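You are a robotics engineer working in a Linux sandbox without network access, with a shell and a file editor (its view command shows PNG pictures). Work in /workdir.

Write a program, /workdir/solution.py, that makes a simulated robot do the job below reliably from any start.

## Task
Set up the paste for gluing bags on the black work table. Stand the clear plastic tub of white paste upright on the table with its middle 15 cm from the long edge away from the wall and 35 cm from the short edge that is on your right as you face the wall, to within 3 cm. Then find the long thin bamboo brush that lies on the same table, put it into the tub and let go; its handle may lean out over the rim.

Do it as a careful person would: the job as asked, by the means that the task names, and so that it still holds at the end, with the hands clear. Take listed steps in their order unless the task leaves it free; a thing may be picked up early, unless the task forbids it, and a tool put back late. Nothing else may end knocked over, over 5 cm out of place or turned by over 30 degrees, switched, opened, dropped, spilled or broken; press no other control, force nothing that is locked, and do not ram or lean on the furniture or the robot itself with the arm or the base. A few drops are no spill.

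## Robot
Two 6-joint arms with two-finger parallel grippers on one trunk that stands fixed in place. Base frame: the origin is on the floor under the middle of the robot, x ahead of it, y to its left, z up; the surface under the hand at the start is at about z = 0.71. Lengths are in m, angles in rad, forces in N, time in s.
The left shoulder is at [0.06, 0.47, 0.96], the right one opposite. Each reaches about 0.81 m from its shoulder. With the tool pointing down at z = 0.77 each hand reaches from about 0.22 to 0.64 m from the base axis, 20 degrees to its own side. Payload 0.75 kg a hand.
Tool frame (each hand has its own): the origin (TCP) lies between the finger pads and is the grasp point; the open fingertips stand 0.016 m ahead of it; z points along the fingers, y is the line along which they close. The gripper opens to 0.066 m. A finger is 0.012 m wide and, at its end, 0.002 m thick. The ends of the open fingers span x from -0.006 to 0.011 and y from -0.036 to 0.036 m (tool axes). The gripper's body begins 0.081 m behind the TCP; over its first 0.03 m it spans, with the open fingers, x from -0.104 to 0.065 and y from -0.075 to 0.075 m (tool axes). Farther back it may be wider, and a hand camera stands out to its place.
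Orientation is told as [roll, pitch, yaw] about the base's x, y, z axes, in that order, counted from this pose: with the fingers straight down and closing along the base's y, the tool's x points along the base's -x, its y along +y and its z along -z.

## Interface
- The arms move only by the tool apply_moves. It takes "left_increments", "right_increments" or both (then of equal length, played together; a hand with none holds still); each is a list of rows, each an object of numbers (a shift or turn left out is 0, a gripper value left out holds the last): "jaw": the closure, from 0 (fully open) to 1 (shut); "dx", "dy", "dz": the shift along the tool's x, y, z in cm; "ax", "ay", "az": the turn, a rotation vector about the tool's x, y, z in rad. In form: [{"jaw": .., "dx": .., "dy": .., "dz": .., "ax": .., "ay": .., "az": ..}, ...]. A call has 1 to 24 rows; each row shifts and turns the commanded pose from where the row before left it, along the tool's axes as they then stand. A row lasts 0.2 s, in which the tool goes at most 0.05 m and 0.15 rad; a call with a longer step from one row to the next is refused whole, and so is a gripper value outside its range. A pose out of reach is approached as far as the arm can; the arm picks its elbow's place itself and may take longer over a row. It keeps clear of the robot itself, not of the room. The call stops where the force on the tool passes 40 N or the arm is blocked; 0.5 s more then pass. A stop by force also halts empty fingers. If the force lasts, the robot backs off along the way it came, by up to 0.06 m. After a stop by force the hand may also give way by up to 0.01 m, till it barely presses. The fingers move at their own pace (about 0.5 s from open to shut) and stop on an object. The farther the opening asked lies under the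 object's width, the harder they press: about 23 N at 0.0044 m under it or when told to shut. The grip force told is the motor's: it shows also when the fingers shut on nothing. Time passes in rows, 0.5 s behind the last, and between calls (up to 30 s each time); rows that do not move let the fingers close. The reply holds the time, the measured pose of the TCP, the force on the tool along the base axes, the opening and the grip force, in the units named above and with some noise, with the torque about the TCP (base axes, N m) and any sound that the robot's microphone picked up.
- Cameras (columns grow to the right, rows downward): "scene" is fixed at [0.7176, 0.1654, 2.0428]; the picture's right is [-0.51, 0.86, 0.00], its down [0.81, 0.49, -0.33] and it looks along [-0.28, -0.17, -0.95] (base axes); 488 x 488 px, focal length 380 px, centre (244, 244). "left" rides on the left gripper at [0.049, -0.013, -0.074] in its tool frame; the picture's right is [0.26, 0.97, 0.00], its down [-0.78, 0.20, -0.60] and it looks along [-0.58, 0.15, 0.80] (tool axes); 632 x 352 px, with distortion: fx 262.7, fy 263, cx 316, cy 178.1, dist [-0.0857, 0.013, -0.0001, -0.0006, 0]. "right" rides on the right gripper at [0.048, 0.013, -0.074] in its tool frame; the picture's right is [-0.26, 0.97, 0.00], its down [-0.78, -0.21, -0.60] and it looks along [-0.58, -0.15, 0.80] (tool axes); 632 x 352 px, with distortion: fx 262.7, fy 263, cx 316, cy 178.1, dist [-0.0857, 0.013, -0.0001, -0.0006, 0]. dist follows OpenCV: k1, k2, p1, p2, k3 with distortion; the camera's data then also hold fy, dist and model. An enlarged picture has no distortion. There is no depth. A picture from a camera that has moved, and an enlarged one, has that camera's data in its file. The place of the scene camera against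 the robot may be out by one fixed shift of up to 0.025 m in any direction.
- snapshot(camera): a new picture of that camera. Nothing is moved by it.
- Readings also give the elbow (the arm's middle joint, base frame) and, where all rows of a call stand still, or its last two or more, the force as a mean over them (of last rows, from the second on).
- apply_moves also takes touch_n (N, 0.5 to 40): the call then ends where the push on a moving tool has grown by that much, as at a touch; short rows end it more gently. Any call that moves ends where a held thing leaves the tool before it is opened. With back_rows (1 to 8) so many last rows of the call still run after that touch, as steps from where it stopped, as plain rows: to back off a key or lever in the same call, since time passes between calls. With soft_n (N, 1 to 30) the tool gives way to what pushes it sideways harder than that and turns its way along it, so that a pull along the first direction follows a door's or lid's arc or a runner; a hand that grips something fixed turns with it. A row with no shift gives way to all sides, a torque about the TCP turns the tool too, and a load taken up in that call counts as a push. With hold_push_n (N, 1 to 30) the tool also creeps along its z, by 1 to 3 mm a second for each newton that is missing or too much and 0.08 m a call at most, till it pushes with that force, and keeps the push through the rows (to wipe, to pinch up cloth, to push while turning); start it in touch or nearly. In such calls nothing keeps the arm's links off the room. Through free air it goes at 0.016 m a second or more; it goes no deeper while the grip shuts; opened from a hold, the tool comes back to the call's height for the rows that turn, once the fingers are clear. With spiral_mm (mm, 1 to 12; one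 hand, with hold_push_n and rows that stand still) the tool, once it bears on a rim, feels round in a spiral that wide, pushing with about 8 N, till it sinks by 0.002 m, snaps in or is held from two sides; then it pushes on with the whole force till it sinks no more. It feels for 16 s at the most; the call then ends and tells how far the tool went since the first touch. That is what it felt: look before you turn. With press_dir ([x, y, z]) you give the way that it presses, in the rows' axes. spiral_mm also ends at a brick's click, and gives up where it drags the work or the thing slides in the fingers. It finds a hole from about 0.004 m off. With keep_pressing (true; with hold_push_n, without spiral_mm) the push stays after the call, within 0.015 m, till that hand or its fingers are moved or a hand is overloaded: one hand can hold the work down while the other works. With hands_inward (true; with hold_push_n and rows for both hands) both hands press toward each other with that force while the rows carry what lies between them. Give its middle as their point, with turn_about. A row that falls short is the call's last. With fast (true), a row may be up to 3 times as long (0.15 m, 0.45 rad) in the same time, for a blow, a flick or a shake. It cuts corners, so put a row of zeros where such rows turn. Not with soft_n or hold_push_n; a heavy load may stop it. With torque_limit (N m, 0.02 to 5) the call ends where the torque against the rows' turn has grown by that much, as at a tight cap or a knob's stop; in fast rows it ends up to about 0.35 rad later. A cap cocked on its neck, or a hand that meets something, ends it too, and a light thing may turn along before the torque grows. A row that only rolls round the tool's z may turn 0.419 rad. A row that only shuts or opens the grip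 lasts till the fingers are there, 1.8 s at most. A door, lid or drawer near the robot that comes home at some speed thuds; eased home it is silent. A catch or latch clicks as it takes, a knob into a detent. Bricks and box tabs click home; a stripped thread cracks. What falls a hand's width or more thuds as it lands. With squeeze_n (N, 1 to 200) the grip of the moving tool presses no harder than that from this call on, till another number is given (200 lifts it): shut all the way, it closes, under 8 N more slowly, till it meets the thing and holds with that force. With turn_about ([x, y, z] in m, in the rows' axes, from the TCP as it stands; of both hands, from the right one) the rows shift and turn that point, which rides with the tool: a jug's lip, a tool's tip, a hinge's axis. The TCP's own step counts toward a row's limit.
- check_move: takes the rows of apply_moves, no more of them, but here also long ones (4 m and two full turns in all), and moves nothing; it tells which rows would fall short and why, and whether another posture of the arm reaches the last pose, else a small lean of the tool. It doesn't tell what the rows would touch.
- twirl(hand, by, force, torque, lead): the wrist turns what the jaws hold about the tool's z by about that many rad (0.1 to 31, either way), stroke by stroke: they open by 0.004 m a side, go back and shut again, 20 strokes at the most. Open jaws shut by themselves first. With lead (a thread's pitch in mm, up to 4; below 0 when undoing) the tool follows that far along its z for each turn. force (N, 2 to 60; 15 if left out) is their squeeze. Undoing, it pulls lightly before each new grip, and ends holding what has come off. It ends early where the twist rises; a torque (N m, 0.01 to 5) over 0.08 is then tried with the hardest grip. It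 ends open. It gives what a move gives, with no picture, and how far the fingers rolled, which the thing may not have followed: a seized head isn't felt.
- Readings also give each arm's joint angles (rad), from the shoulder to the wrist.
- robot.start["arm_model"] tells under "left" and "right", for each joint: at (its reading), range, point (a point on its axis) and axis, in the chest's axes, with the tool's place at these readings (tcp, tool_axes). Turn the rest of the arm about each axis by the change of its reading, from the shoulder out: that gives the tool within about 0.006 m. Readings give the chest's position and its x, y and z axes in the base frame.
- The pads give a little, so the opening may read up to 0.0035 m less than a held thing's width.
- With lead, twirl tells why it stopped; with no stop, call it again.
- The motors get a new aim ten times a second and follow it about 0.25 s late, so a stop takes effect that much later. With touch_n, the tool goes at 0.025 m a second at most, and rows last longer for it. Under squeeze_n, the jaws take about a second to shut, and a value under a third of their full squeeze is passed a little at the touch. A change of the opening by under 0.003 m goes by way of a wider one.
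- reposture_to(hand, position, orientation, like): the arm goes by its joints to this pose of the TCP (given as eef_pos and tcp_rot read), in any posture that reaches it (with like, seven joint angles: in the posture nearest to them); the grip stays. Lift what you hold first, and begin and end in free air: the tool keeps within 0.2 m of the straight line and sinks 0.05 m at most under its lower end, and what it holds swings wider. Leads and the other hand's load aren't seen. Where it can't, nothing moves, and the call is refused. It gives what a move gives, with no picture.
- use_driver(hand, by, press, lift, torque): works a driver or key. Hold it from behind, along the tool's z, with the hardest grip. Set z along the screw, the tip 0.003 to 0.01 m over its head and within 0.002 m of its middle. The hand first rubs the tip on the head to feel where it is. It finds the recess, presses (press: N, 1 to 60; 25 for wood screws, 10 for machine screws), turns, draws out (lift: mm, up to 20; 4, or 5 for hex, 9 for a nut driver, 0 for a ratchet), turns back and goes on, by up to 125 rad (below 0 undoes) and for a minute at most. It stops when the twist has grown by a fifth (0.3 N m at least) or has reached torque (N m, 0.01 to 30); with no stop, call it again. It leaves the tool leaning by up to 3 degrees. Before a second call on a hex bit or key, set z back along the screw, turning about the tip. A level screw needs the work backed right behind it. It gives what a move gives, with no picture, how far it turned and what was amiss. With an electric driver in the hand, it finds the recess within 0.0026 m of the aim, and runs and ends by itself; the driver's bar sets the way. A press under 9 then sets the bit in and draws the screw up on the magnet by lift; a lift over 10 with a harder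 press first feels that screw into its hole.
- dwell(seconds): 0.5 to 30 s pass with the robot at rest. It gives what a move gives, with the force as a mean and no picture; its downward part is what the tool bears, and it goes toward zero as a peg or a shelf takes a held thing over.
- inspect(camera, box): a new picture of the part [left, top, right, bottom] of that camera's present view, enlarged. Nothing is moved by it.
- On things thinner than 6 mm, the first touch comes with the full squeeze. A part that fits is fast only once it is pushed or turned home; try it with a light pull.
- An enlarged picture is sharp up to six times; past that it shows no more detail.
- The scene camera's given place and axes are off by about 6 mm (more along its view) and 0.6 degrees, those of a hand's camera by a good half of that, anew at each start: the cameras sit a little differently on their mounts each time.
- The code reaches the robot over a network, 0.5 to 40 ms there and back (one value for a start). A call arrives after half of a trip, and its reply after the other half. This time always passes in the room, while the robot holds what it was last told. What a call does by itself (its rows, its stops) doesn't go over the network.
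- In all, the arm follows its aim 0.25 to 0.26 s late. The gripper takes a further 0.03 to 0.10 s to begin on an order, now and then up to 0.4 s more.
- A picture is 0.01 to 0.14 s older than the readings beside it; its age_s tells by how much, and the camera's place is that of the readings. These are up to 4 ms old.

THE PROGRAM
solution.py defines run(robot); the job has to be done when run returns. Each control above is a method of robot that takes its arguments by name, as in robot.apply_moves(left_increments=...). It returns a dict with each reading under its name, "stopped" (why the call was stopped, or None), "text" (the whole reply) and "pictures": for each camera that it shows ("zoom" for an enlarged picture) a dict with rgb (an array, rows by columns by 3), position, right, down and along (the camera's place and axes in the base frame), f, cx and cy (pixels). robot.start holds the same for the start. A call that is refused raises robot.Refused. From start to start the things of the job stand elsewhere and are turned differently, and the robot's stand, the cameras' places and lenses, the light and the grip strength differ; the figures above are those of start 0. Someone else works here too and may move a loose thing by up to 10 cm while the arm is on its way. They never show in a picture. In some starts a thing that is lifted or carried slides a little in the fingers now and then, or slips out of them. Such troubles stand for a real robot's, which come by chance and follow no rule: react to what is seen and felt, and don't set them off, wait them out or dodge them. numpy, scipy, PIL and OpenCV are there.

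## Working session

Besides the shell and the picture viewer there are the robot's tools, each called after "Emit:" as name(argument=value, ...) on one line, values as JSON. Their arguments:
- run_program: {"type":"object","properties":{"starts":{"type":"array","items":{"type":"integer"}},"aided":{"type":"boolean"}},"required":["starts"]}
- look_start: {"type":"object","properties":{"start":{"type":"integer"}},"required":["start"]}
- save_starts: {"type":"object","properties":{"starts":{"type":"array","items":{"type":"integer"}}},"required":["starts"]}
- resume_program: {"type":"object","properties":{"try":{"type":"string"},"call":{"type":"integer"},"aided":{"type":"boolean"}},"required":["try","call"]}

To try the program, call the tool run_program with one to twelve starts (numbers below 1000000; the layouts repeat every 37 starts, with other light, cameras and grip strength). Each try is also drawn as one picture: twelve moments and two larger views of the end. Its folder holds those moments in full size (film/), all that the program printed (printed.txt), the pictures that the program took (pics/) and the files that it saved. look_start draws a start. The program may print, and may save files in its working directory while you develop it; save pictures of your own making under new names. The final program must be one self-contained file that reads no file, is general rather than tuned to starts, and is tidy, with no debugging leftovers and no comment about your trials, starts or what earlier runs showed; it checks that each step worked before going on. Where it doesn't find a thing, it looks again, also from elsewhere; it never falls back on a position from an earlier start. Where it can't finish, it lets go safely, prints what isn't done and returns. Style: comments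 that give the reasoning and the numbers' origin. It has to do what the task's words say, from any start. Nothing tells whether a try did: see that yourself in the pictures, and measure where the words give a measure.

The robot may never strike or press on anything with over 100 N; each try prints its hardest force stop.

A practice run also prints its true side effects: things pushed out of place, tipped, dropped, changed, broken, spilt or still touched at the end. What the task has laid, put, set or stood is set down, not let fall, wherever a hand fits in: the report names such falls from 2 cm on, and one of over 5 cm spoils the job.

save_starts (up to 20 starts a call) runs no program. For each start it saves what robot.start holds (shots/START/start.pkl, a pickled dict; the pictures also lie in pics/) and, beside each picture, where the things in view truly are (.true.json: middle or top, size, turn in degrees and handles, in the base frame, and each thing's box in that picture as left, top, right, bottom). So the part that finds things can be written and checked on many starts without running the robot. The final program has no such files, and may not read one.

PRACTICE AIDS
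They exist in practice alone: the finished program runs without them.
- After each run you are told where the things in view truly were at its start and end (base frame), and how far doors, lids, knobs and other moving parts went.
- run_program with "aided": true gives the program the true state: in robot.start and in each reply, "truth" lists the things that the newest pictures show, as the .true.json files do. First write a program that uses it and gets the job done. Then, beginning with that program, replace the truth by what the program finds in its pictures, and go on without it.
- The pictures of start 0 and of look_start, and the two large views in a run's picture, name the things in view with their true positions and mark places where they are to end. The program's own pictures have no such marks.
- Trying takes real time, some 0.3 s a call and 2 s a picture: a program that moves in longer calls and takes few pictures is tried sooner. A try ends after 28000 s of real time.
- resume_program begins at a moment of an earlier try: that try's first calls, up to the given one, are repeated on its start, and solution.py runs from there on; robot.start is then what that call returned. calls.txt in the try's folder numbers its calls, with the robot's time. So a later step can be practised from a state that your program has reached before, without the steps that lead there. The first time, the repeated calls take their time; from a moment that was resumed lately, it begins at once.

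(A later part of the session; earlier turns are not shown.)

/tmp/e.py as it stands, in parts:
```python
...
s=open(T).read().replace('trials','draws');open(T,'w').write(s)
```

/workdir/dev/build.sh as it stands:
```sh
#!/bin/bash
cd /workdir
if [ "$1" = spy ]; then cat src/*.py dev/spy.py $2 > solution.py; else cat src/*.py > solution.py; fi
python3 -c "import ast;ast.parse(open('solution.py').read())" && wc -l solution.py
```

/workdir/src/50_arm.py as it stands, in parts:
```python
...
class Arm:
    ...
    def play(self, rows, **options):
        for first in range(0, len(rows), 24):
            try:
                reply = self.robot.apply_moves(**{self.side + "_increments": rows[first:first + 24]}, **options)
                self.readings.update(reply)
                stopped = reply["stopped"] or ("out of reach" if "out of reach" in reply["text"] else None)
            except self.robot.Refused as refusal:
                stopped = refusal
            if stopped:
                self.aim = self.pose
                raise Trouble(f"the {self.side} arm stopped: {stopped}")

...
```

Emit:
run_program(starts=[147,1001,2002,3003,4004,5005,6006,7007,8008,9009,10010,11011])

```text
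start 147: the program ran to its end; ended at 94 s after 72 calls; force stops 0; side effects: none; picture: runs/022_start147/film.png
truly, at the start (base frame, m): clear paste tub middle [0.392, 0.026, 0.745], turned -90.0 degrees; black work table top [0.609, 0.1, 0.71], turned -90.0 degrees; bamboo paste brush middle [0.453, -0.325, 0.715], turned -178.0 degrees; yellow card former middle [0.598, 0.093, 0.711], turned 0.0 degrees; unfinished paper bag middle [0.598, -0.035, 0.712], its own corners [[0.594, -0.1, 0.716], [0.602, -0.1, 0.716], [0.703, 0.1, 0.711], [0.493, 0.1, 0.711]], 85% lying open
truly, at the end (base frame, m): clear paste tub middle [0.392, -0.149, 0.745], turned -92.0 degrees; black work table top [0.609, 0.1, 0.71], turned -90.0 degrees; bamboo paste brush middle [0.389, -0.099, 0.766], turned -91.0 degrees
Looking again: the brush isn't where it was.
Done: the tub stands 2 mm from its place, with the brush in it.

start 1001: the program ran to its end; ended at 93 s after 72 calls; force stops 0; side effects: none; picture: runs/022_start1001/film.png
truly, at the start (base frame, m): clear paste tub middle [0.364, 0.035, 0.745], turned -90.0 degrees; black work table top [0.61, 0.15, 0.71], turned -90.0 degrees; bamboo paste brush middle [0.456, -0.3, 0.715], turned -172.0 degrees; unfinished paper bag middle [0.598, 0.015, 0.712], its own corners [[0.594, -0.05, 0.716], [0.602, -0.05, 0.716], [0.703, 0.15, 0.711], [0.493, 0.15, 0.711]], 85% lying open; yellow card former middle [0.598, 0.142, 0.711], turned 0.0 degrees
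truly, at the end (base frame, m): clear paste tub middle [0.395, -0.103, 0.745], turned -93.0 degrees; black work table top [0.61, 0.15, 0.71], turned -90.0 degrees; bamboo paste brush middle [0.385, -0.053, 0.766], turned -87.0 degrees
Looking again: the brush isn't where it was.
Done: the tub stands 6 mm from its place, with the brush in it.

start 2002: the program ran to its end; ended at 79 s after 55 calls; force stops 0; side effects: none; picture: runs/022_start2002/film.png
truly, at the start (base frame, m): clear paste tub middle [0.352, 0.271, 0.745], turned -90.0 degrees; black work table top [0.61, 0.15, 0.71], turned -90.0 degrees; bamboo paste brush middle [0.49, -0.359, 0.715], turned -77.0 degrees; yellow card former middle [0.598, 0.142, 0.711], turned 0.0 degrees; unfinished paper bag middle [0.598, 0.015, 0.712], its own corners [[0.594, -0.05, 0.716], [0.602, -0.05, 0.716], [0.703, 0.15, 0.711], [0.493, 0.15, 0.711]], 85% lying open
truly, at the end (base frame, m): clear paste tub middle [0.391, -0.112, 0.745], turned -94.0 degrees; black work table top [0.61, 0.15, 0.71], turned -90.0 degrees; bamboo paste brush middle [0.403, -0.162, 0.766], turned 92.0 degrees
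Done: the tub stands 13 mm from its place, with the brush in it.

start 3003: the program ran to its end; ended at 74 s after 54 calls; force stops 0; side effects: none; picture: runs/022_start3003/film.png
truly, at the start (base frame, m): clear paste tub middle [0.338, 0.23, 0.745], turned -90.0 degrees; black work table top [0.61, 0.15, 0.71], turned -90.0 degrees; bamboo paste brush middle [0.564, -0.216, 0.715], turned 109.0 degrees; unfinished paper bag middle [0.598, 0.015, 0.712], its own corners [[0.594, -0.05, 0.716], [0.602, -0.05, 0.716], [0.703, 0.15, 0.711], [0.493, 0.15, 0.711]], 85% lying open; yellow card former middle [0.598, 0.142, 0.711], turned 0.0 degrees
truly, at the end (base frame, m): clear paste tub middle [0.389, -0.102, 0.745], turned -92.0 degrees; black work table top [0.61, 0.15, 0.71], turned -90.0 degrees; bamboo paste brush middle [0.396, -0.152, 0.766], turned 90.0 degrees
Done: the tub stands 6 mm from its place, with the brush in it.

start 4004: the program ran to its end; ended at 77 s after 57 calls; force stops 0; side effects: none; picture: runs/022_start4004/film.png
truly, at the start (base frame, m): clear paste tub middle [0.318, 0.103, 0.745], turned -90.0 degrees; black work table top [0.609, 0.15, 0.71], turned -90.0 degrees; bamboo paste brush middle [0.425, -0.262, 0.715], turned 174.0 degrees; yellow card former middle [0.598, 0.143, 0.711], turned 0.0 degrees; unfinished paper bag middle [0.598, 0.015, 0.712], its own corners [[0.594, -0.05, 0.716], [0.602, -0.05, 0.716], [0.703, 0.15, 0.711], [0.493, 0.15, 0.711]], 85% lying open
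truly, at the end (base frame, m): clear paste tub middle [0.393, -0.104, 0.745], turned -90.0 degrees; black work table top [0.609, 0.15, 0.71], turned -90.0 degrees; bamboo paste brush middle [0.395, -0.154, 0.766], turned 90.0 degrees
Done: the tub stands 8 mm from its place, with the brush in it.

start 5005: the program ran to its end; ended at 94 s after 67 calls; force stops 0; side effects: none; picture: runs/022_start5005/film.png
truly, at the start (base frame, m): clear paste tub middle [0.583, 0.2, 0.745], turned -135.0 degrees; black work table top [0.749, -0.042, 0.71], turned -135.0 degrees; bamboo paste brush middle [0.311, -0.195, 0.715], turned 134.0 degrees; unfinished paper bag middle [0.645, -0.129, 0.712], its own corners [[0.597, -0.172, 0.716], [0.602, -0.178, 0.716], [0.815, -0.108, 0.711], [0.666, 0.041, 0.711]], 85% lying open; paper bag middle [0.583, -0.439, 0.79], its own corners [[0.544, -0.383, 0.792], [0.538, -0.388, 0.792], [0.581, -0.608, 0.79], [0.747, -0.478, 0.789]], 81% lying open; yellow card former middle [0.736, -0.039, 0.711], turned -45.0 degrees
truly, at the end (base frame, m): clear paste tub middle [0.418, -0.067, 0.745], turned -134.0 degrees; black work table top [0.749, -0.042, 0.71], turned -135.0 degrees; bamboo paste brush middle [0.388, -0.107, 0.766], turned 46.0 degrees
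Looking again: the brush isn't where it was.
Done: the tub stands 3 mm from its place, with the brush in it.

start 6006: the program ran to its end; ended at 92 s after 67 calls; force stops 0; side effects: none; picture: runs/022_start6006/film.png
truly, at the start (base frame, m): clear paste tub middle [0.351, 0.116, 0.745], turned -90.0 degrees; black work table top [0.609, 0.15, 0.71], turned -90.0 degrees; bamboo paste brush middle [0.504, -0.307, 0.715], turned -179.0 degrees; yellow card former middle [0.598, 0.143, 0.711], turned 0.0 degrees; unfinished paper bag middle [0.598, 0.015, 0.712], its own corners [[0.594, -0.05, 0.716], [0.602, -0.05, 0.716], [0.703, 0.15, 0.711], [0.493, 0.15, 0.711]], 85% lying open
truly, at the end (base frame, m): clear paste tub middle [0.394, -0.095, 0.745], turned -91.0 degrees; black work table top [0.609, 0.15, 0.71], turned -90.0 degrees; bamboo paste brush middle [0.395, -0.145, 0.766], turned 87.0 degrees
Looking again: the brush isn't where it was.
Done: the tub stands 4 mm from its place, with the brush in it.

start 7007: the program ran to its end; ended at 76 s after 57 calls; force stops 0; side effects: none; picture: runs/022_start7007/film.png
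truly, at the start (base frame, m): clear paste tub middle [0.387, 0.078, 0.745], turned -90.0 degrees; black work table top [0.61, 0.15, 0.71], turned -90.0 degrees; bamboo paste brush middle [0.488, -0.401, 0.715], turned 24.0 degrees; unfinished paper bag middle [0.598, 0.015, 0.712], its own corners [[0.594, -0.05, 0.716], [0.602, -0.05, 0.716], [0.703, 0.15, 0.711], [0.493, 0.15, 0.711]], 85% lying open; yellow card former middle [0.598, 0.142, 0.711], turned 0.0 degrees; paper bag middle [0.772, -0.248, 0.79], its own corners [[0.705, -0.236, 0.792], [0.704, -0.244, 0.792], [0.891, -0.369, 0.79], [0.916, -0.16, 0.789]], 81% lying open; paper bag middle [0.808, -0.278, 0.793], its own corners [[0.741, -0.268, 0.794], [0.743, -0.26, 0.794], [0.96, -0.203, 0.792], [0.916, -0.409, 0.788]], 80% lying open
truly, at the end (base frame, m): clear paste tub middle [0.389, -0.103, 0.745], turned -91.0 degrees; black work table top [0.61, 0.15, 0.71], turned -90.0 degrees; bamboo paste brush middle [0.386, -0.152, 0.766], turned 89.0 degrees
Done: the tub stands 4 mm from its place, with the brush in it.

start 8008: the program ran to its end; ended at 74 s after 54 calls; force stops 0; side effects: none; picture: runs/022_start8008/film.png
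truly, at the start (base frame, m): clear paste tub middle [0.385, 0.263, 0.745], turned -90.0 degrees; black work table top [0.66, 0.15, 0.71], turned -90.0 degrees; bamboo paste brush middle [0.443, -0.353, 0.715], turned -175.0 degrees; yellow card former middle [0.648, 0.143, 0.711], turned 0.0 degrees; unfinished paper bag middle [0.648, 0.015, 0.712], its own corners [[0.644, -0.05, 0.716], [0.652, -0.05, 0.716], [0.753, 0.15, 0.711], [0.543, 0.15, 0.711]], 85% lying open
truly, at the end (base frame, m): clear paste tub middle [0.441, -0.105, 0.745], turned -91.0 degrees; black work table top [0.66, 0.15, 0.71], turned -90.0 degrees; bamboo paste brush middle [0.429, -0.056, 0.766], turned -85.0 degrees
Done: the tub stands 5 mm from its place, with the brush in it.

start 9009: the program ran to its end; ended at 143 s after 107 calls; force stops 0; side effects: brush was dropped, not set down; bamboo paste brush was let fall 10 cm into its place; picture: runs/022_start9009/film.png
truly, at the start (base frame, m): clear paste tub middle [0.303, 0.118, 0.745], turned -90.0 degrees; black work table top [0.61, 0.15, 0.71], turned -90.0 degrees; bamboo paste brush middle [0.564, -0.298, 0.715], turned -76.0 degrees; yellow card former middle [0.598, 0.142, 0.711], turned 0.0 degrees; unfinished paper bag middle [0.598, 0.015, 0.712], its own corners [[0.594, -0.05, 0.716], [0.602, -0.05, 0.716], [0.703, 0.15, 0.711], [0.493, 0.15, 0.711]], 85% lying open
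truly, at the end (base frame, m): clear paste tub middle [0.391, -0.11, 0.745], turned -86.0 degrees; black work table top [0.61, 0.15, 0.71], turned -90.0 degrees; bamboo paste brush middle [0.393, -0.16, 0.766], turned 95.0 degrees
Looking again: the right arm stopped: stopped in row 9 (right hand): the held thing left the tool; the commanded pose is now the measured one.
Looking again: the right arm stopped: stopped in row 2 (right hand): the held thing left the tool; the commanded pose is now the measured one.
Looking again: the right arm stopped: stopped in row 23 (right hand): the held thing left the tool; the commanded pose is now the measured one.
Done: the tub stands 11 mm from its place, with the brush in it.

start 10010: the program ran to its end; ended at 92 s after 68 calls; force stops 0; side effects: none; picture: runs/022_start10010/film.png
truly, at the start (base frame, m): clear paste tub middle [0.361, 0.039, 0.745], turned -90.0 degrees; black work table top [0.61, 0.1, 0.71], turned -90.0 degrees; bamboo paste brush middle [0.391, -0.414, 0.715], turned -32.0 degrees; unfinished paper bag middle [0.598, -0.035, 0.712], its own corners [[0.594, -0.1, 0.716], [0.602, -0.1, 0.716], [0.703, 0.1, 0.711], [0.493, 0.1, 0.711]], 85% lying open; yellow card former middle [0.598, 0.092, 0.711], turned 0.0 degrees; paper bag middle [0.772, -0.298, 0.79], its own corners [[0.705, -0.286, 0.792], [0.704, -0.294, 0.792], [0.891, -0.419, 0.79], [0.916, -0.21, 0.789]], 81% lying open; paper bag middle [0.808, -0.328, 0.793], its own corners [[0.741, -0.318, 0.794], [0.743, -0.31, 0.794], [0.96, -0.253, 0.792], [0.916, -0.459, 0.788]], 80% lying open
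truly, at the end (base frame, m): clear paste tub middle [0.389, -0.148, 0.745], turned -90.0 degrees; black work table top [0.61, 0.1, 0.71], turned -90.0 degrees; bamboo paste brush middle [0.382, -0.198, 0.766], turned 90.0 degrees
Looking again: the brush isn't where it was.
Done: the tub stands 0 mm from its place, with the brush in it.

start 11011: the program ran to its end; ended at 73 s after 54 calls; force stops 0; side effects: none; picture: runs/022_start11011/film.png
truly, at the start (base frame, m): clear paste tub middle [0.392, 0.04, 0.745], turned -90.0 degrees; black work table top [0.609, 0.15, 0.71], turned -90.0 degrees; bamboo paste brush middle [0.488, -0.396, 0.715], turned -150.0 degrees; unfinished paper bag middle [0.598, 0.015, 0.712], its own corners [[0.594, -0.05, 0.716], [0.602, -0.05, 0.716], [0.703, 0.15, 0.711], [0.493, 0.15, 0.711]], 85% lying open; yellow card former middle [0.598, 0.143, 0.711], turned 0.0 degrees; paper bag middle [0.772, -0.248, 0.79], its own corners [[0.705, -0.236, 0.792], [0.704, -0.244, 0.792], [0.891, -0.369, 0.79], [0.916, -0.16, 0.789]], 81% lying open
truly, at the end (base frame, m): clear paste tub middle [0.396, -0.088, 0.745], turned -91.0 degrees; black work table top [0.609, 0.15, 0.71], turned -90.0 degrees; bamboo paste brush middle [0.403, -0.039, 0.766], turned -91.0 degrees
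Done: the tub stands 12 mm from its place, with the brush in it.
```

View /workdir/runs/022_start9009/film.png

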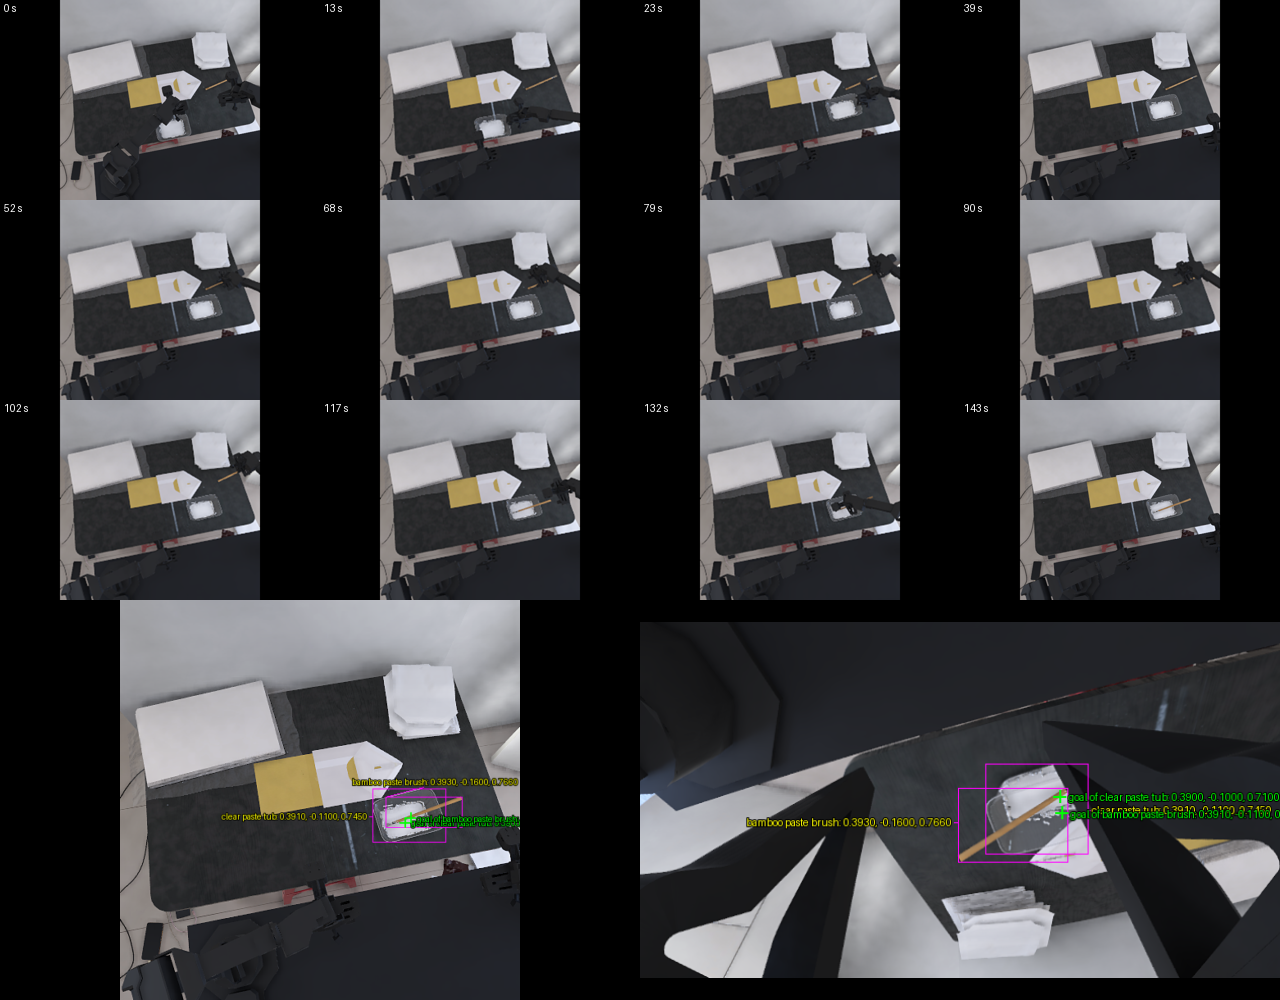

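```bash
cd /workdir; cat runs/022_start9009/calls.txt | tr '\n' ';' | sed 's/apply_moves/a/g'; echo; ls runs/022_start9009/pics | grep png | tr '\n' ' '; dev/build.sh spy
```

```text
1 1.7 s a;2 3.4 s a;3 3.4 s snapshot;4 5.5 s snapshot;5 6.1 s inspect;6 7.9 s inspect;7 8.1 s check_move;8 10.2 s a;9 10.2 s snapshot;10 12.5 s a;11 12.5 s snapshot;12 14.5 s a;13 15.2 s a;14 15.2 s snapshot;15 16.8 s a;16 17.7 s a;17 18.6 s a;18 19.3 s a;19 22.2 s a;20 22.9 s a;21 23.6 s a;22 24.3 s a;23 29.6 s a;24 34.3 s a;25 35.8 s a;26 37.3 s a;27 39.4 s a;28 39.4 s snapshot;29 40.0 s inspect;30 41.7 s inspect;31 41.8 s check_move;32 44.7 s a;33 44.7 s snapshot;34 46.9 s a;35 46.9 s snapshot;36 48.1 s a;37 48.8 s a;38 48.8 s snapshot;39 51.7 s a;40 52.6 s a;41 54.1 s a;42 55.0 s a;43 57.7 s a;44 59.2 s a;45 62.2 s a;46 62.2 s snapshot;47 62.8 s inspect;48 64.7 s inspect;49 64.7 s check_move;50 67.6 s a;51 67.7 s snapshot;52 69.9 s a;53 69.9 s snapshot;54 71.0 s a;55 71.0 s snapshot;56 74.0 s a;57 74.7 s a;58 76.2 s a;59 77.1 s a;60 79.4 s a;61 80.2 s a;62 81.5 s a;63 84.5 s a;64 84.5 s snapshot;65 85.0 s inspect;66 86.7 s inspect;67 86.8 s check_move;68 89.7 s a;69 89.7 s snapshot;70 91.9 s a;71 91.9 s snapshot;72 93.3 s a;73 93.3 s snapshot;74 96.2 s a;75 97.1 s a;76 98.6 s a;77 99.5 s a;78 101.8 s a;79 107.2 s a;80 110.5 s a;81 110.5 s snapshot;82 111.3 s inspect;83 113.7 s inspect;84 113.8 s check_move;85 116.7 s a;86 116.7 s snapshot;87 119.2 s a;88 119.2 s snapshot;89 120.8 s a;90 121.5 s a;91 121.5 s snapshot;92 122.5 s a;93 124.4 s a;94 125.3 s a;95 126.2 s a;96 126.2 s snapshot;97 128.5 s a;98 128.6 s snapshot;99 130.3 s a;100 131.8 s a;101 132.6 s a;102 133.9 s a;103 135.8 s a;104 139.3 s a;105 139.3 s snapshot;106 140.2 s inspect;107 142.7 s inspect;
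000_left.png 000_right.png 000_scene.png 003_scene.png 004_scene.png 005_zoom.png 006_zoom.png 009_right.png 012_right.png 015_right.png 033_scene.png 034_zoom.png 035_zoom.png 039_right.png 041_right.png 044_right.png 054_scene.png 055_zoom.png 056_zoom.png 060_right.png 062_right.png 064_right.png 076_scene.png 077_zoom.png 078_zoom.png 082_right.png 084_right.png 086_right.png 097_scene.png 098_zoom.png 099_zoom.png 103_right.png 105_right.png 108_right.png 114_right.png 116_right.png 125_scene.png 126_zoom.png 127_zoom.png 1394 solution.py
```

Emit:
run_program(starts=[9009], aided=true)

```text
start 9009: the program ran to its end; ended at 79 s after 54 calls; force stops 0; side effects: none; picture: runs/023_start9009/film.png
truly, at the start (base frame, m): clear paste tub middle [0.303, 0.118, 0.745], turned -90.0 degrees; black work table top [0.61, 0.15, 0.71], turned -90.0 degrees; bamboo paste brush middle [0.564, -0.298, 0.715], turned -76.0 degrees; yellow card former middle [0.598, 0.142, 0.711], turned 0.0 degrees; unfinished paper bag middle [0.598, 0.015, 0.712], its own corners [[0.594, -0.05, 0.716], [0.602, -0.05, 0.716], [0.703, 0.15, 0.711], [0.493, 0.15, 0.711]], 85% lying open
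truly, at the end (base frame, m): clear paste tub middle [0.395, -0.102, 0.745], turned -89.0 degrees; black work table top [0.61, 0.15, 0.71], turned -90.0 degrees; bamboo paste brush middle [0.395, -0.151, 0.766], turned 90.0 degrees
#0 start | T [0.303, 0.118, 0.745] y-90 t0 z0.71 | B [0.564, -0.298, 0.715] y-76 t0 z0.709
Done: the tub stands 6 mm from its place, with the brush in it.
```

```bash
cd /workdir; cat runs/022_start9009/pics/044_right.json; python3 - <<'EOF'
import cv2,numpy as np
ims=[cv2.imread(f'/workdir/runs/022_start9009/pics/{n}_right.png') for n in ('041','044','062','064','084','086')]
cv2.imwrite('/tmp/s.png',np.vstack([np.hstack(ims[i:i+2]) for i in (0,2,4)]))
EOF
sed -n '/check/,$p' runs/023_start9009/trace.txt | tail -32 | cut -c1-180
```

```text
{"position": [0.5467, -0.2516, 0.803], "right": [0.9772, -0.0153, 0.2114], "down": [-0.1564, -0.7251, 0.6706], "along": [0.143, -0.6885, -0.7111], "f": 262.7, "cx": 316.0, "cy": 178.1, "fy": 263.0, "dist": [-0.0857, 0.013, -0.0001, -0.0006, 0], "model": "radial", "age_s": 0.037}    see_brush [ -8. -10.   0.] yaw 0.1 tilt [-0.3 -0.1] at [ 0.559  -0.2976  0.7157]
#30 apply t=46.6 r [0.5471, -0.3064, 0.7656] o=0.0339 F=[-14.4, -4.3, 6.3]
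#31 snaps right
    see_brush [3. 0. 0.] yaw -1.2 tilt [-0.3 -0.1] at [ 0.5601 -0.3004  0.7157]
#32 apply t=47.8 r [0.5565, -0.3087, 0.74] o=0.0339 F=[-13.2, -4.6, 4.9]
#33 apply t=48.5 r [0.5585, -0.3096, 0.7367] o=0.0339 F=[-14.5, -5.1, 6.0]
#34 snaps right
    see_brush [6. 2. 0.] yaw 0.0 tilt [-0.3 -0.1] at [ 0.5623 -0.303   0.7157]
#35 apply t=51.5 r [0.5616, -0.3104, 0.7299] o=0.0347 F=[-12.3, -2.8, 8.4] push
#36 apply t=52.4 r [0.5631, -0.3104, 0.7299] o=0.0206 F=[-3.2, -0.4, 5.5]
#37 apply t=53.9 r [0.5632, -0.3106, 0.7284] o=0.0213 F=[-17.4, -4.5, 11.6] push
#38 apply t=54.8 r [0.5639, -0.3106, 0.7281] o=0.0088 F=[-8.5, -2.7, 9.3] | B [0.565, -0.298, 0.715] y-75 t10 z0.709
#39 apply t=57.1 r [0.5585, -0.3136, 0.8642] o=0.0088 F=[-0.1, -0.2, -8.6] | B [0.56, -0.303, 0.852] y-76 t8 z0.844
#40 apply t=62.4 r [0.3896, -0.1087, 0.9116] o=0.0088 F=[-13.4, -19.4, -3.4] | B [0.39, -0.116, 0.9] y89 t28 z0.835
#41 apply t=63.3 r [0.3892, -0.1125, 0.8905] o=0.0088 F=[1.3, 2.4, 5.8] | B [0.39, -0.12, 0.879] y90 t28 z0.814
#42 snaps right
    see_tub [-11.   2.   2.] yaw -0.5 tilt [0.2 2. ] at [ 0.3865 -0.1145  0.7119]
#43 apply t=65.6 r [0.3869, -0.1485, 0.8155] o=0.0088 F=[7.1, 9.3, 1.9] | B [0.388, -0.155, 0.805] y90 t29 z0.738
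#44 snaps right
    see_tub [ 5. -4. -1.] yaw 0.7 tilt [2.2 2.5] at [ 0.3901 -0.1092  0.7106]
#45 apply t=67.3 r [0.3871, -0.1488, 0.8151] o=0.0095 F=[5.1, 4.6, 0.6] | B [0.388, -0.156, 0.804] y89 t29 z0.738
#46 apply t=68.6 r [0.3922, -0.1544, 0.7875] o=0.0095 F=[-1.2, 0.1, 3.6] | B [0.394, -0.161, 0.777] y90 t29 z0.711
#47 apply t=69.3 r [0.3929, -0.1557, 0.7797] o=0.0095 F=[1.6, 2.6, 7.5] | B [0.394, -0.163, 0.77] y90 t25 z0.71
#48 apply t=70.0 r [0.3931, -0.1566, 0.7763] o=0.0095 F=[-0.5, -0.9, 7.2] | T [0.395, -0.102, 0.745] y-89 t0 z0.709 | B [0.394, -0.163, 0.769] y90 t25 z0.71
#49 apply t=70.9 r [0.3918, -0.1583, 0.7716] o=0.0304 F=[-5.5, -6.1, 3.9] | T [0.395, -0.102, 0.745] y-89 t0 z0.71 | B [0.395, -0.151, 0.766] y90 t23 z0.711
#50 apply t=72.7 r [0.3875, -0.1435, 0.8557] o=0.0304 F=[-0.4, -0.9, -8.0]
#51 apply t=76.4 r [0.1216, -0.2192, 1.0098] o=0.0655 F=[4.5, 10.8, 0.3]
#52 snaps scene
#53 inspe
#54 inspe
    survey tub [ 0.3884 -0.104   0.71  ] -88 off [2. 6.] brush (array([ 0.3887, -0.1542,  0.7646]), 91, -22)
Done: the tub stands 6 mm from its place, with the brush in it.
```

View /tmp/s.png

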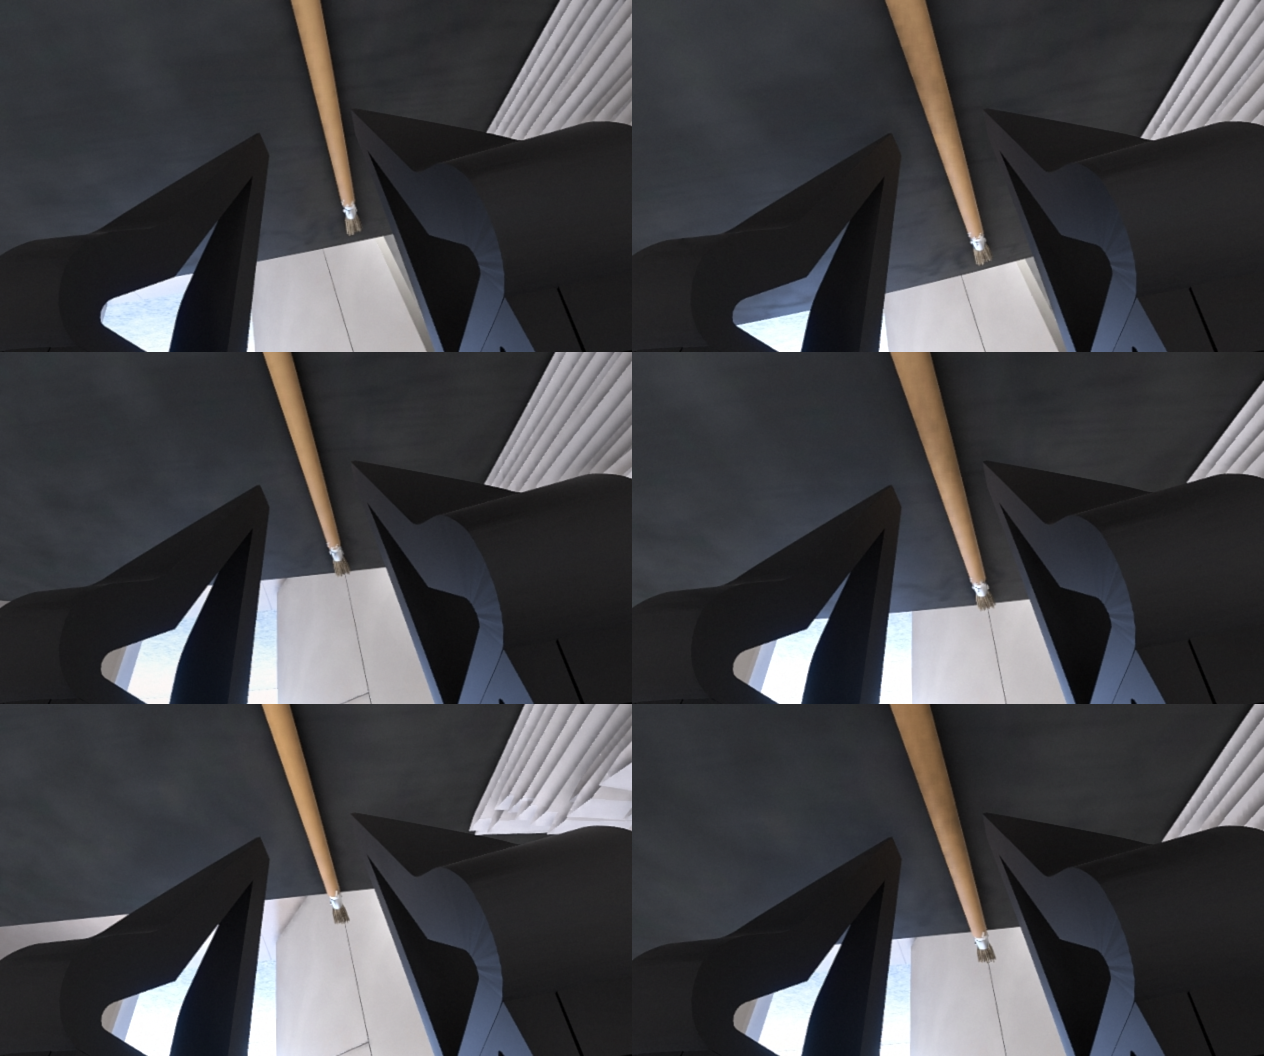

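```bash
cd /workdir; cat > solution.py <<'EOF'
def run(robot):
    s = robot.start
    print({k: s[k] for k in s if k.startswith('right') and k[6:9] in ('eef', 'tcp', 'ope', 'gri', 'ft_')}, s.get('stopped'))
    for t in s.get('truth', []):
        if 'brush' in t['name']:
            print(t)
EOF
```

```text
(no output)
```

Emit:
resume_program(try="022_start9009", call=42, aided=true)

```text
start 9009: the program ran to its end; ended at 55 s after 0 calls; force stops 0; side effects: brush is still touched; picture: runs/024_start9009/film.png
truly, at the start (base frame, m): clear paste tub middle [0.303, 0.118, 0.745], turned -90.0 degrees; black work table top [0.61, 0.15, 0.71], turned -90.0 degrees; bamboo paste brush middle [0.564, -0.298, 0.715], turned -76.0 degrees; yellow card former middle [0.598, 0.142, 0.711], turned 0.0 degrees; unfinished paper bag middle [0.598, 0.015, 0.712], its own corners [[0.594, -0.05, 0.716], [0.602, -0.05, 0.716], [0.703, 0.15, 0.711], [0.493, 0.15, 0.711]], 85% lying open
truly, at the end (base frame, m): clear paste tub middle [0.392, -0.107, 0.745], turned -87.0 degrees; black work table top [0.61, 0.15, 0.71], turned -90.0 degrees; bamboo paste brush middle [0.564, -0.298, 0.715], turned -75.0 degrees; paper bag middle [0.772, -0.248, 0.79], its own corners [[0.705, -0.236, 0.792], [0.704, -0.244, 0.792], [0.891, -0.369, 0.79], [0.916, -0.16, 0.789]], 81% lying open; paper bag middle [0.803, -0.297, 0.718], turned 86.0 degrees; paper bag middle [0.808, -0.282, 0.73], turned 84.0 degrees; paper bag middle [0.81, -0.294, 0.724], turned 87.0 degrees; paper bag middle [0.811, -0.304, 0.713], turned 88.0 degrees; paper bag middle [0.81, -0.279, 0.735], turned 84.0 degrees; paper bag middle [0.812, -0.28, 0.741], turned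 85.0 degrees; paper bag middle [0.814, -0.277, 0.746], turned 86.0 degrees; paper bag middle [0.815, -0.265, 0.763], turned 83.0 degrees; paper bag middle [0.821, -0.279, 0.752], turned 86.0 degrees; paper bag middle [0.82, -0.267, 0.758], turned 82.0 degrees; paper bag middle [0.808, -0.278, 0.793], its own corners [[0.741, -0.268, 0.794], [0.743, -0.26, 0.794], [0.96, -0.203, 0.792], [0.916, -0.409, 0.788]], 80% lying open; paper bag middle [0.817, -0.255, 0.769], turned 81.0 degrees
{'right_eef_pos': [0.5626, -0.3104, 0.7283], 'right_tcp_rot': [0.183, -0.164, -1.356], 'right_ft_force': [-9.2, -2.4, 7.8], 'right_ft_torque': [-0.16, 0.47, -0.12], 'right_opening': 0.0088, 'right_grip_force': 22.2} None
{'name': 'bamboo paste brush', 'centre': [0.564, -0.298, 0.715], 'size': [0.26, 0.012, 0.011], 'yaw': -75.0, 'tilt': 8, 'foot_top_z': [0.709, 0.722]}
```

Emit:
resume_program(try="022_start9009", call=60, aided=true)

```text
start 9009: the program ran to its end; ended at 79 s after 0 calls; force stops 0; side effects: brush was dropped, not set down; bamboo paste brush was let fall 19 cm into its place; picture: runs/025_start9009/film.png
truly, at the start (base frame, m): clear paste tub middle [0.303, 0.118, 0.745], turned -90.0 degrees; black work table top [0.61, 0.15, 0.71], turned -90.0 degrees; bamboo paste brush middle [0.564, -0.298, 0.715], turned -76.0 degrees; yellow card former middle [0.598, 0.142, 0.711], turned 0.0 degrees; unfinished paper bag middle [0.598, 0.015, 0.712], its own corners [[0.594, -0.05, 0.716], [0.602, -0.05, 0.716], [0.703, 0.15, 0.711], [0.493, 0.15, 0.711]], 85% lying open
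truly, at the end (base frame, m): clear paste tub middle [0.392, -0.107, 0.745], turned -87.0 degrees; black work table top [0.61, 0.15, 0.71], turned -90.0 degrees; bamboo paste brush middle [0.601, -0.284, 0.715], turned -72.0 degrees; paper bag middle [0.772, -0.248, 0.79], its own corners [[0.705, -0.236, 0.792], [0.704, -0.244, 0.792], [0.891, -0.369, 0.79], [0.916, -0.16, 0.789]], 81% lying open; paper bag middle [0.808, -0.278, 0.793], its own corners [[0.741, -0.268, 0.794], [0.743, -0.26, 0.794], [0.96, -0.203, 0.792], [0.916, -0.409, 0.788]], 80% lying open; paper bag middle [0.815, -0.265, 0.763], turned 83.0 degrees; paper bag middle [0.817, -0.255, 0.769], turned 81.0 degrees; paper bag middle [0.812, -0.28, 0.741], turned 85.0 degrees; paper bag middle [0.814, -0.277, 0.746], turned 86.0 degrees; paper bag middle [0.803, -0.297, 0.718], turned 86.0 degrees; paper bag middle [0.81, -0.279, 0.735], turned 84.0 degrees; paper bag middle [0.808, -0.282, 0.73], turned 84.0 degrees; paper bag middle [0.828, -0.257, 0.786], turned 83.0 degrees; paper bag middle [0.82, -0.267, 0.758], turned 82.0 degrees; paper bag middle [0.821, -0.279, 0.752], turned 86.0 degrees; paper bag middle [0.81, -0.294, 0.724], turned 87.0 degrees
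{'right_eef_pos': [0.5589, -0.3353, 0.8704], 'right_tcp_rot': [-0.014, -0.169, -1.375], 'right_ft_force': [-0.2, -1.0, -8.8], 'right_ft_torque': [0.08, -0.41, 0.04], 'right_opening': 0.0, 'right_grip_force': 17.8} None
{'name': 'bamboo paste brush', 'centre': [0.601, -0.284, 0.715], 'size': [0.26, 0.012, 0.011], 'yaw': -72.0, 'tilt': 0, 'foot_top_z': [0.709, 0.721]}
```

Emit:
resume_program(try="022_start9009", call=78, aided=true)

```text
start 9009: the program ran to its end; ended at 100 s after 0 calls; force stops 0; side effects: brush was dropped, not set down; bamboo paste brush was let fall 19 cm into its place; picture: runs/026_start9009/film.png
truly, at the start (base frame, m): clear paste tub middle [0.303, 0.118, 0.745], turned -90.0 degrees; black work table top [0.61, 0.15, 0.71], turned -90.0 degrees; bamboo paste brush middle [0.564, -0.298, 0.715], turned -76.0 degrees; yellow card former middle [0.598, 0.142, 0.711], turned 0.0 degrees; unfinished paper bag middle [0.598, 0.015, 0.712], its own corners [[0.594, -0.05, 0.716], [0.602, -0.05, 0.716], [0.703, 0.15, 0.711], [0.493, 0.15, 0.711]], 85% lying open
truly, at the end (base frame, m): clear paste tub middle [0.392, -0.107, 0.745], turned -87.0 degrees; black work table top [0.61, 0.15, 0.71], turned -90.0 degrees; bamboo paste brush middle [0.601, -0.284, 0.715], turned -72.0 degrees; unfinished paper bag middle [0.598, 0.015, 0.712], its own corners [[0.594, -0.05, 0.716], [0.602, -0.05, 0.716], [0.703, 0.15, 0.711], [0.493, 0.15, 0.711]], 85% lying open; yellow card former middle [0.598, 0.142, 0.711], turned 0.0 degrees; paper bag middle [0.772, -0.248, 0.79], its own corners [[0.705, -0.236, 0.792], [0.704, -0.244, 0.792], [0.891, -0.369, 0.79], [0.916, -0.16, 0.789]], 81% lying open
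{'right_eef_pos': [0.4336, -0.0917, 0.972], 'right_tcp_rot': [0.009, 0.314, 1.768], 'right_ft_force': [-11.6, -16.1, -4.2], 'right_ft_torque': [0.39, -0.23, 0.09], 'right_opening': 0.0, 'right_grip_force': 17.8} None
{'name': 'bamboo paste brush', 'centre': [0.601, -0.284, 0.715], 'size': [0.26, 0.012, 0.011], 'yaw': -72.0, 'tilt': 0, 'foot_top_z': [0.709, 0.721]}
```

```bash
cd /workdir; cp /tmp/solution_v1.py solution.py; python3 - <<'EOF'
import cv2,numpy as np
ims=[cv2.resize(cv2.imread(f'/workdir/runs/022_start9009/pics/{n}.png'),None,fx=1,fy=1) for n in ('103_right','105_right','108_right','114_right','116_right')]
z=np.zeros_like(ims[0]);a=cv2.resize(cv2.imread('/workdir/runs/022_start9009/pics/099_zoom.png'),(316,316));b=cv2.resize(cv2.imread('/workdir/runs/022_start9009/pics/127_zoom.png'),(316,316));z[:316,:316]=a;z[:316,316:]=b
ims.append(z)
cv2.imwrite('/tmp/s.png',np.vstack([np.hstack(ims[i:i+2]) for i in (0,2,4)]))
EOF
for n in 108 114 116; do cut -c1-50 runs/022_start9009/pics/${n}_right.json; echo; done; cat dev/fault.py; for d in runs/013* runs/014*; do echo $d; grep -v "^#\|^  " $d/trace.txt | cut -c1-130; done | head -120
```

```text
{"position": [0.3788, -0.1888, 0.8472], "right": [

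{"position": [0.3754, -0.152, 0.9806], "right": [-

{"position": [0.3942, -0.1819, 0.9165], "right": [


# ---- development only: injected faults, chosen by the tub's first x in mm ----
_state = {}
def _mode(self):
    return _state.setdefault('mode', FAULT)
_sd = Job.set_down_brush
_cb = Job.carry_brush
_ck = Job.check_hold
def _carry(self, arm, pose):
    _cb(self, arm, pose)
    if _mode(self) == 'drop' and not _state.get('done') and np.linalg.norm((pose.point - self.goal.middle)[:2]) < 0.1:
        _state['done'] = True
        rng = np.random.default_rng(int(abs(self.robot.start['right_eef_pos'][0]) * 1e4) + int(self.table.middle[0] * 1e5))
        arm.move(arm.aim.shifted(np.r_[rng.uniform(-0.03, 0.03, 2), 0]).tilted(np.r_[0, 0, rng.uniform(-0.6, 0.6)]))
        print('FAULT drop')
        arm.grip(0.03); arm.grip(0)
        self.check_hold(arm, HANDLE, 'brush')
Job.carry_brush = _carry
_goal = Job.goal.fget
def _g(self):
    g = _goal(self)
    if _mode(self) == 'shift' and not _state.get('done'):
        if self.brush_laid: _state['done'] = True; print('FAULT shift')
        else:
            rng = np.random.default_rng(int(self.robot.start['right_ft_force'][0] * 10 + 100) + int(self.robot.start['left_ft_force'][0] * 1000 + 10000))
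            return g.shifted(0.04 * heading(rng.uniform(0, 7)))
    return g
Job.goal = property(_g)
ROUNDS = 9
_mv = Arm.move
def _move(self, *poses, step=0.04, opening=None):
    if FAULT2 and not _state.get('tub') and 0.001 < self.opening < 0.0068 and step == 0.02 and np.linalg.norm(poses[-1].point - self.aim.point) > 0.06:
        _state['tub'] = True
        _mv(self, Pose((poses[-1].point + self.aim.point) / 2, self.aim.axes), step=step)
        print('FAULT tub')
        self.grip(0.04); _mv(self, self.aim.backed(0.04)); self.grip(0)
        return _mv(self, poses[-1].backed(0.04), step=step)
    return _mv(self, *poses, step=step, opening=opening)
Arm.move = _move
runs/013_start46
FAULT drop
Looking again: the brush isn't in the right hand.
Done: the tub stands 9 mm from its place, with the brush in it.
runs/013_start48
Looking again: the brush isn't where it was.
FAULT drop
Looking again: the brush isn't in the right hand.
Done: the tub stands 9 mm from its place, with the brush in it.
runs/013_start49
Looking again: the right arm stopped: stopped in row 9 (right hand): the held thing left the tool; the commanded pose is now the m
FAULT drop
Looking again: the brush isn't in the right hand.
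Done: the tub stands 8 mm from its place, with the brush in it.
runs/013_start50
FAULT drop
Looking again: the brush isn't in the right hand.
Done: the tub stands 6 mm from its place, with the brush in it.
runs/013_start51
FAULT drop
Looking again: the brush isn't in the right hand.
Done: the tub stands 5 mm from its place, with the brush in it.
runs/013_start52
FAULT drop
Looking again: the brush isn't in the right hand.
Done: the tub stands 5 mm from its place, with the brush in it.
runs/013_start53
Looking again: the right arm stopped: stopped in row 9 (right hand): the held thing left the tool; the commanded pose is now the m
FAULT drop
Looking again: the brush isn't in the right hand.
Done: the tub stands 9 mm from its place, with the brush in it.
runs/013_start54
FAULT drop
Looking again: the brush isn't in the right hand.
Looking again: the brush isn't where it was.
Looking again: the brush isn't where it was.
Looking again: the brush isn't where it was.
Looking again: the brush isn't where it was.
Looking again: the brush isn't where it was.
Looking again: the brush isn't where it was.
Looking again: the right arm stopped: stopped in row 5 (right hand): the force on the tool passed its limit at 47 N (the readings 
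Not done: the brush isn't laid in the tub.
runs/014_start54
FAULT tub
Looking again: the tub isn't in the right hand.
FAULT drop
Looking again: the brush isn't in the right hand.
Done: the tub stands 8 mm from its place, with the brush in it.
runs/014_start55
FAULT tub
Looking again: the tub isn't in the right hand.
Looking again: the brush isn't where it was.
FAULT drop
Looking again: the brush isn't in the right hand.
Looking again: the tub can't be found standing on the table.
Looking again: the tub can't be found standing on the table.
Looking again: the tub isn't where it was.
Looking again: the tub can't be found standing on the table.
Looking again: the tub isn't where it was.
Not done: the tub isn't at its place, and the brush isn't in it.
runs/014_start56
FAULT tub
Looking again: the tub isn't in the left hand.
FAULT drop
Looking again: the brush isn't in the right hand.
Looking again: the brush isn't where it was.
Looking again: the brush isn't where it was.
Looking again: the brush isn't where it was.
Looking again: the brush isn't where it was.
Looking again: the brush isn't where it was.
Looking again: the brush isn't where it was.
Not done: the brush isn't laid in the tub.
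runs/014_start58
FAULT tub
Looking again: the tub isn't in the right hand.
Looking again: the brush isn't where it was.
FAULT drop
Looking again: the brush isn't in the right hand.
Done: the tub stands 7 mm from its place, with the brush in it.
runs/014_start59
FAULT tub
Looking again: the tub isn't in the right hand.
Looking again: the brush isn't where it was.
FAULT drop
Looking again: the brush isn't in the right hand.
Done: the tub stands 11 mm from its place, with the brush in it.
runs/014_start60
FAULT tub
Looking again: the tub isn't in the left hand.
FAULT drop
Looking again: the brush isn't in the right hand.
Done: the tub stands 7 mm from its place, with the brush in it.
runs/014_start61
FAULT tub
Looking again: the tub isn't in the right hand.
FAULT drop
Looking again: the brush isn't in the right hand.
Done: the tub stands 6 mm from its place, with the brush in it.
runs/014_start62
FAULT tub
Looking again: the tub isn't in the right hand.
Looking again: the right arm stopped: stopped in row 9 (right hand): the held thing left the tool; the commanded pose is now the m
Looking again: the right arm stopped: stopped in row 7 (right hand): the held thing left the tool; the commanded pose is now the m
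Looking again: the brush isn't where it was.
Looking again: the right arm stopped: stopped in row 1 (right hand): the force on the tool passed its limit at 40 N (the readings 
Not done: the tub isn't at its place, and the brush isn't in it.
```

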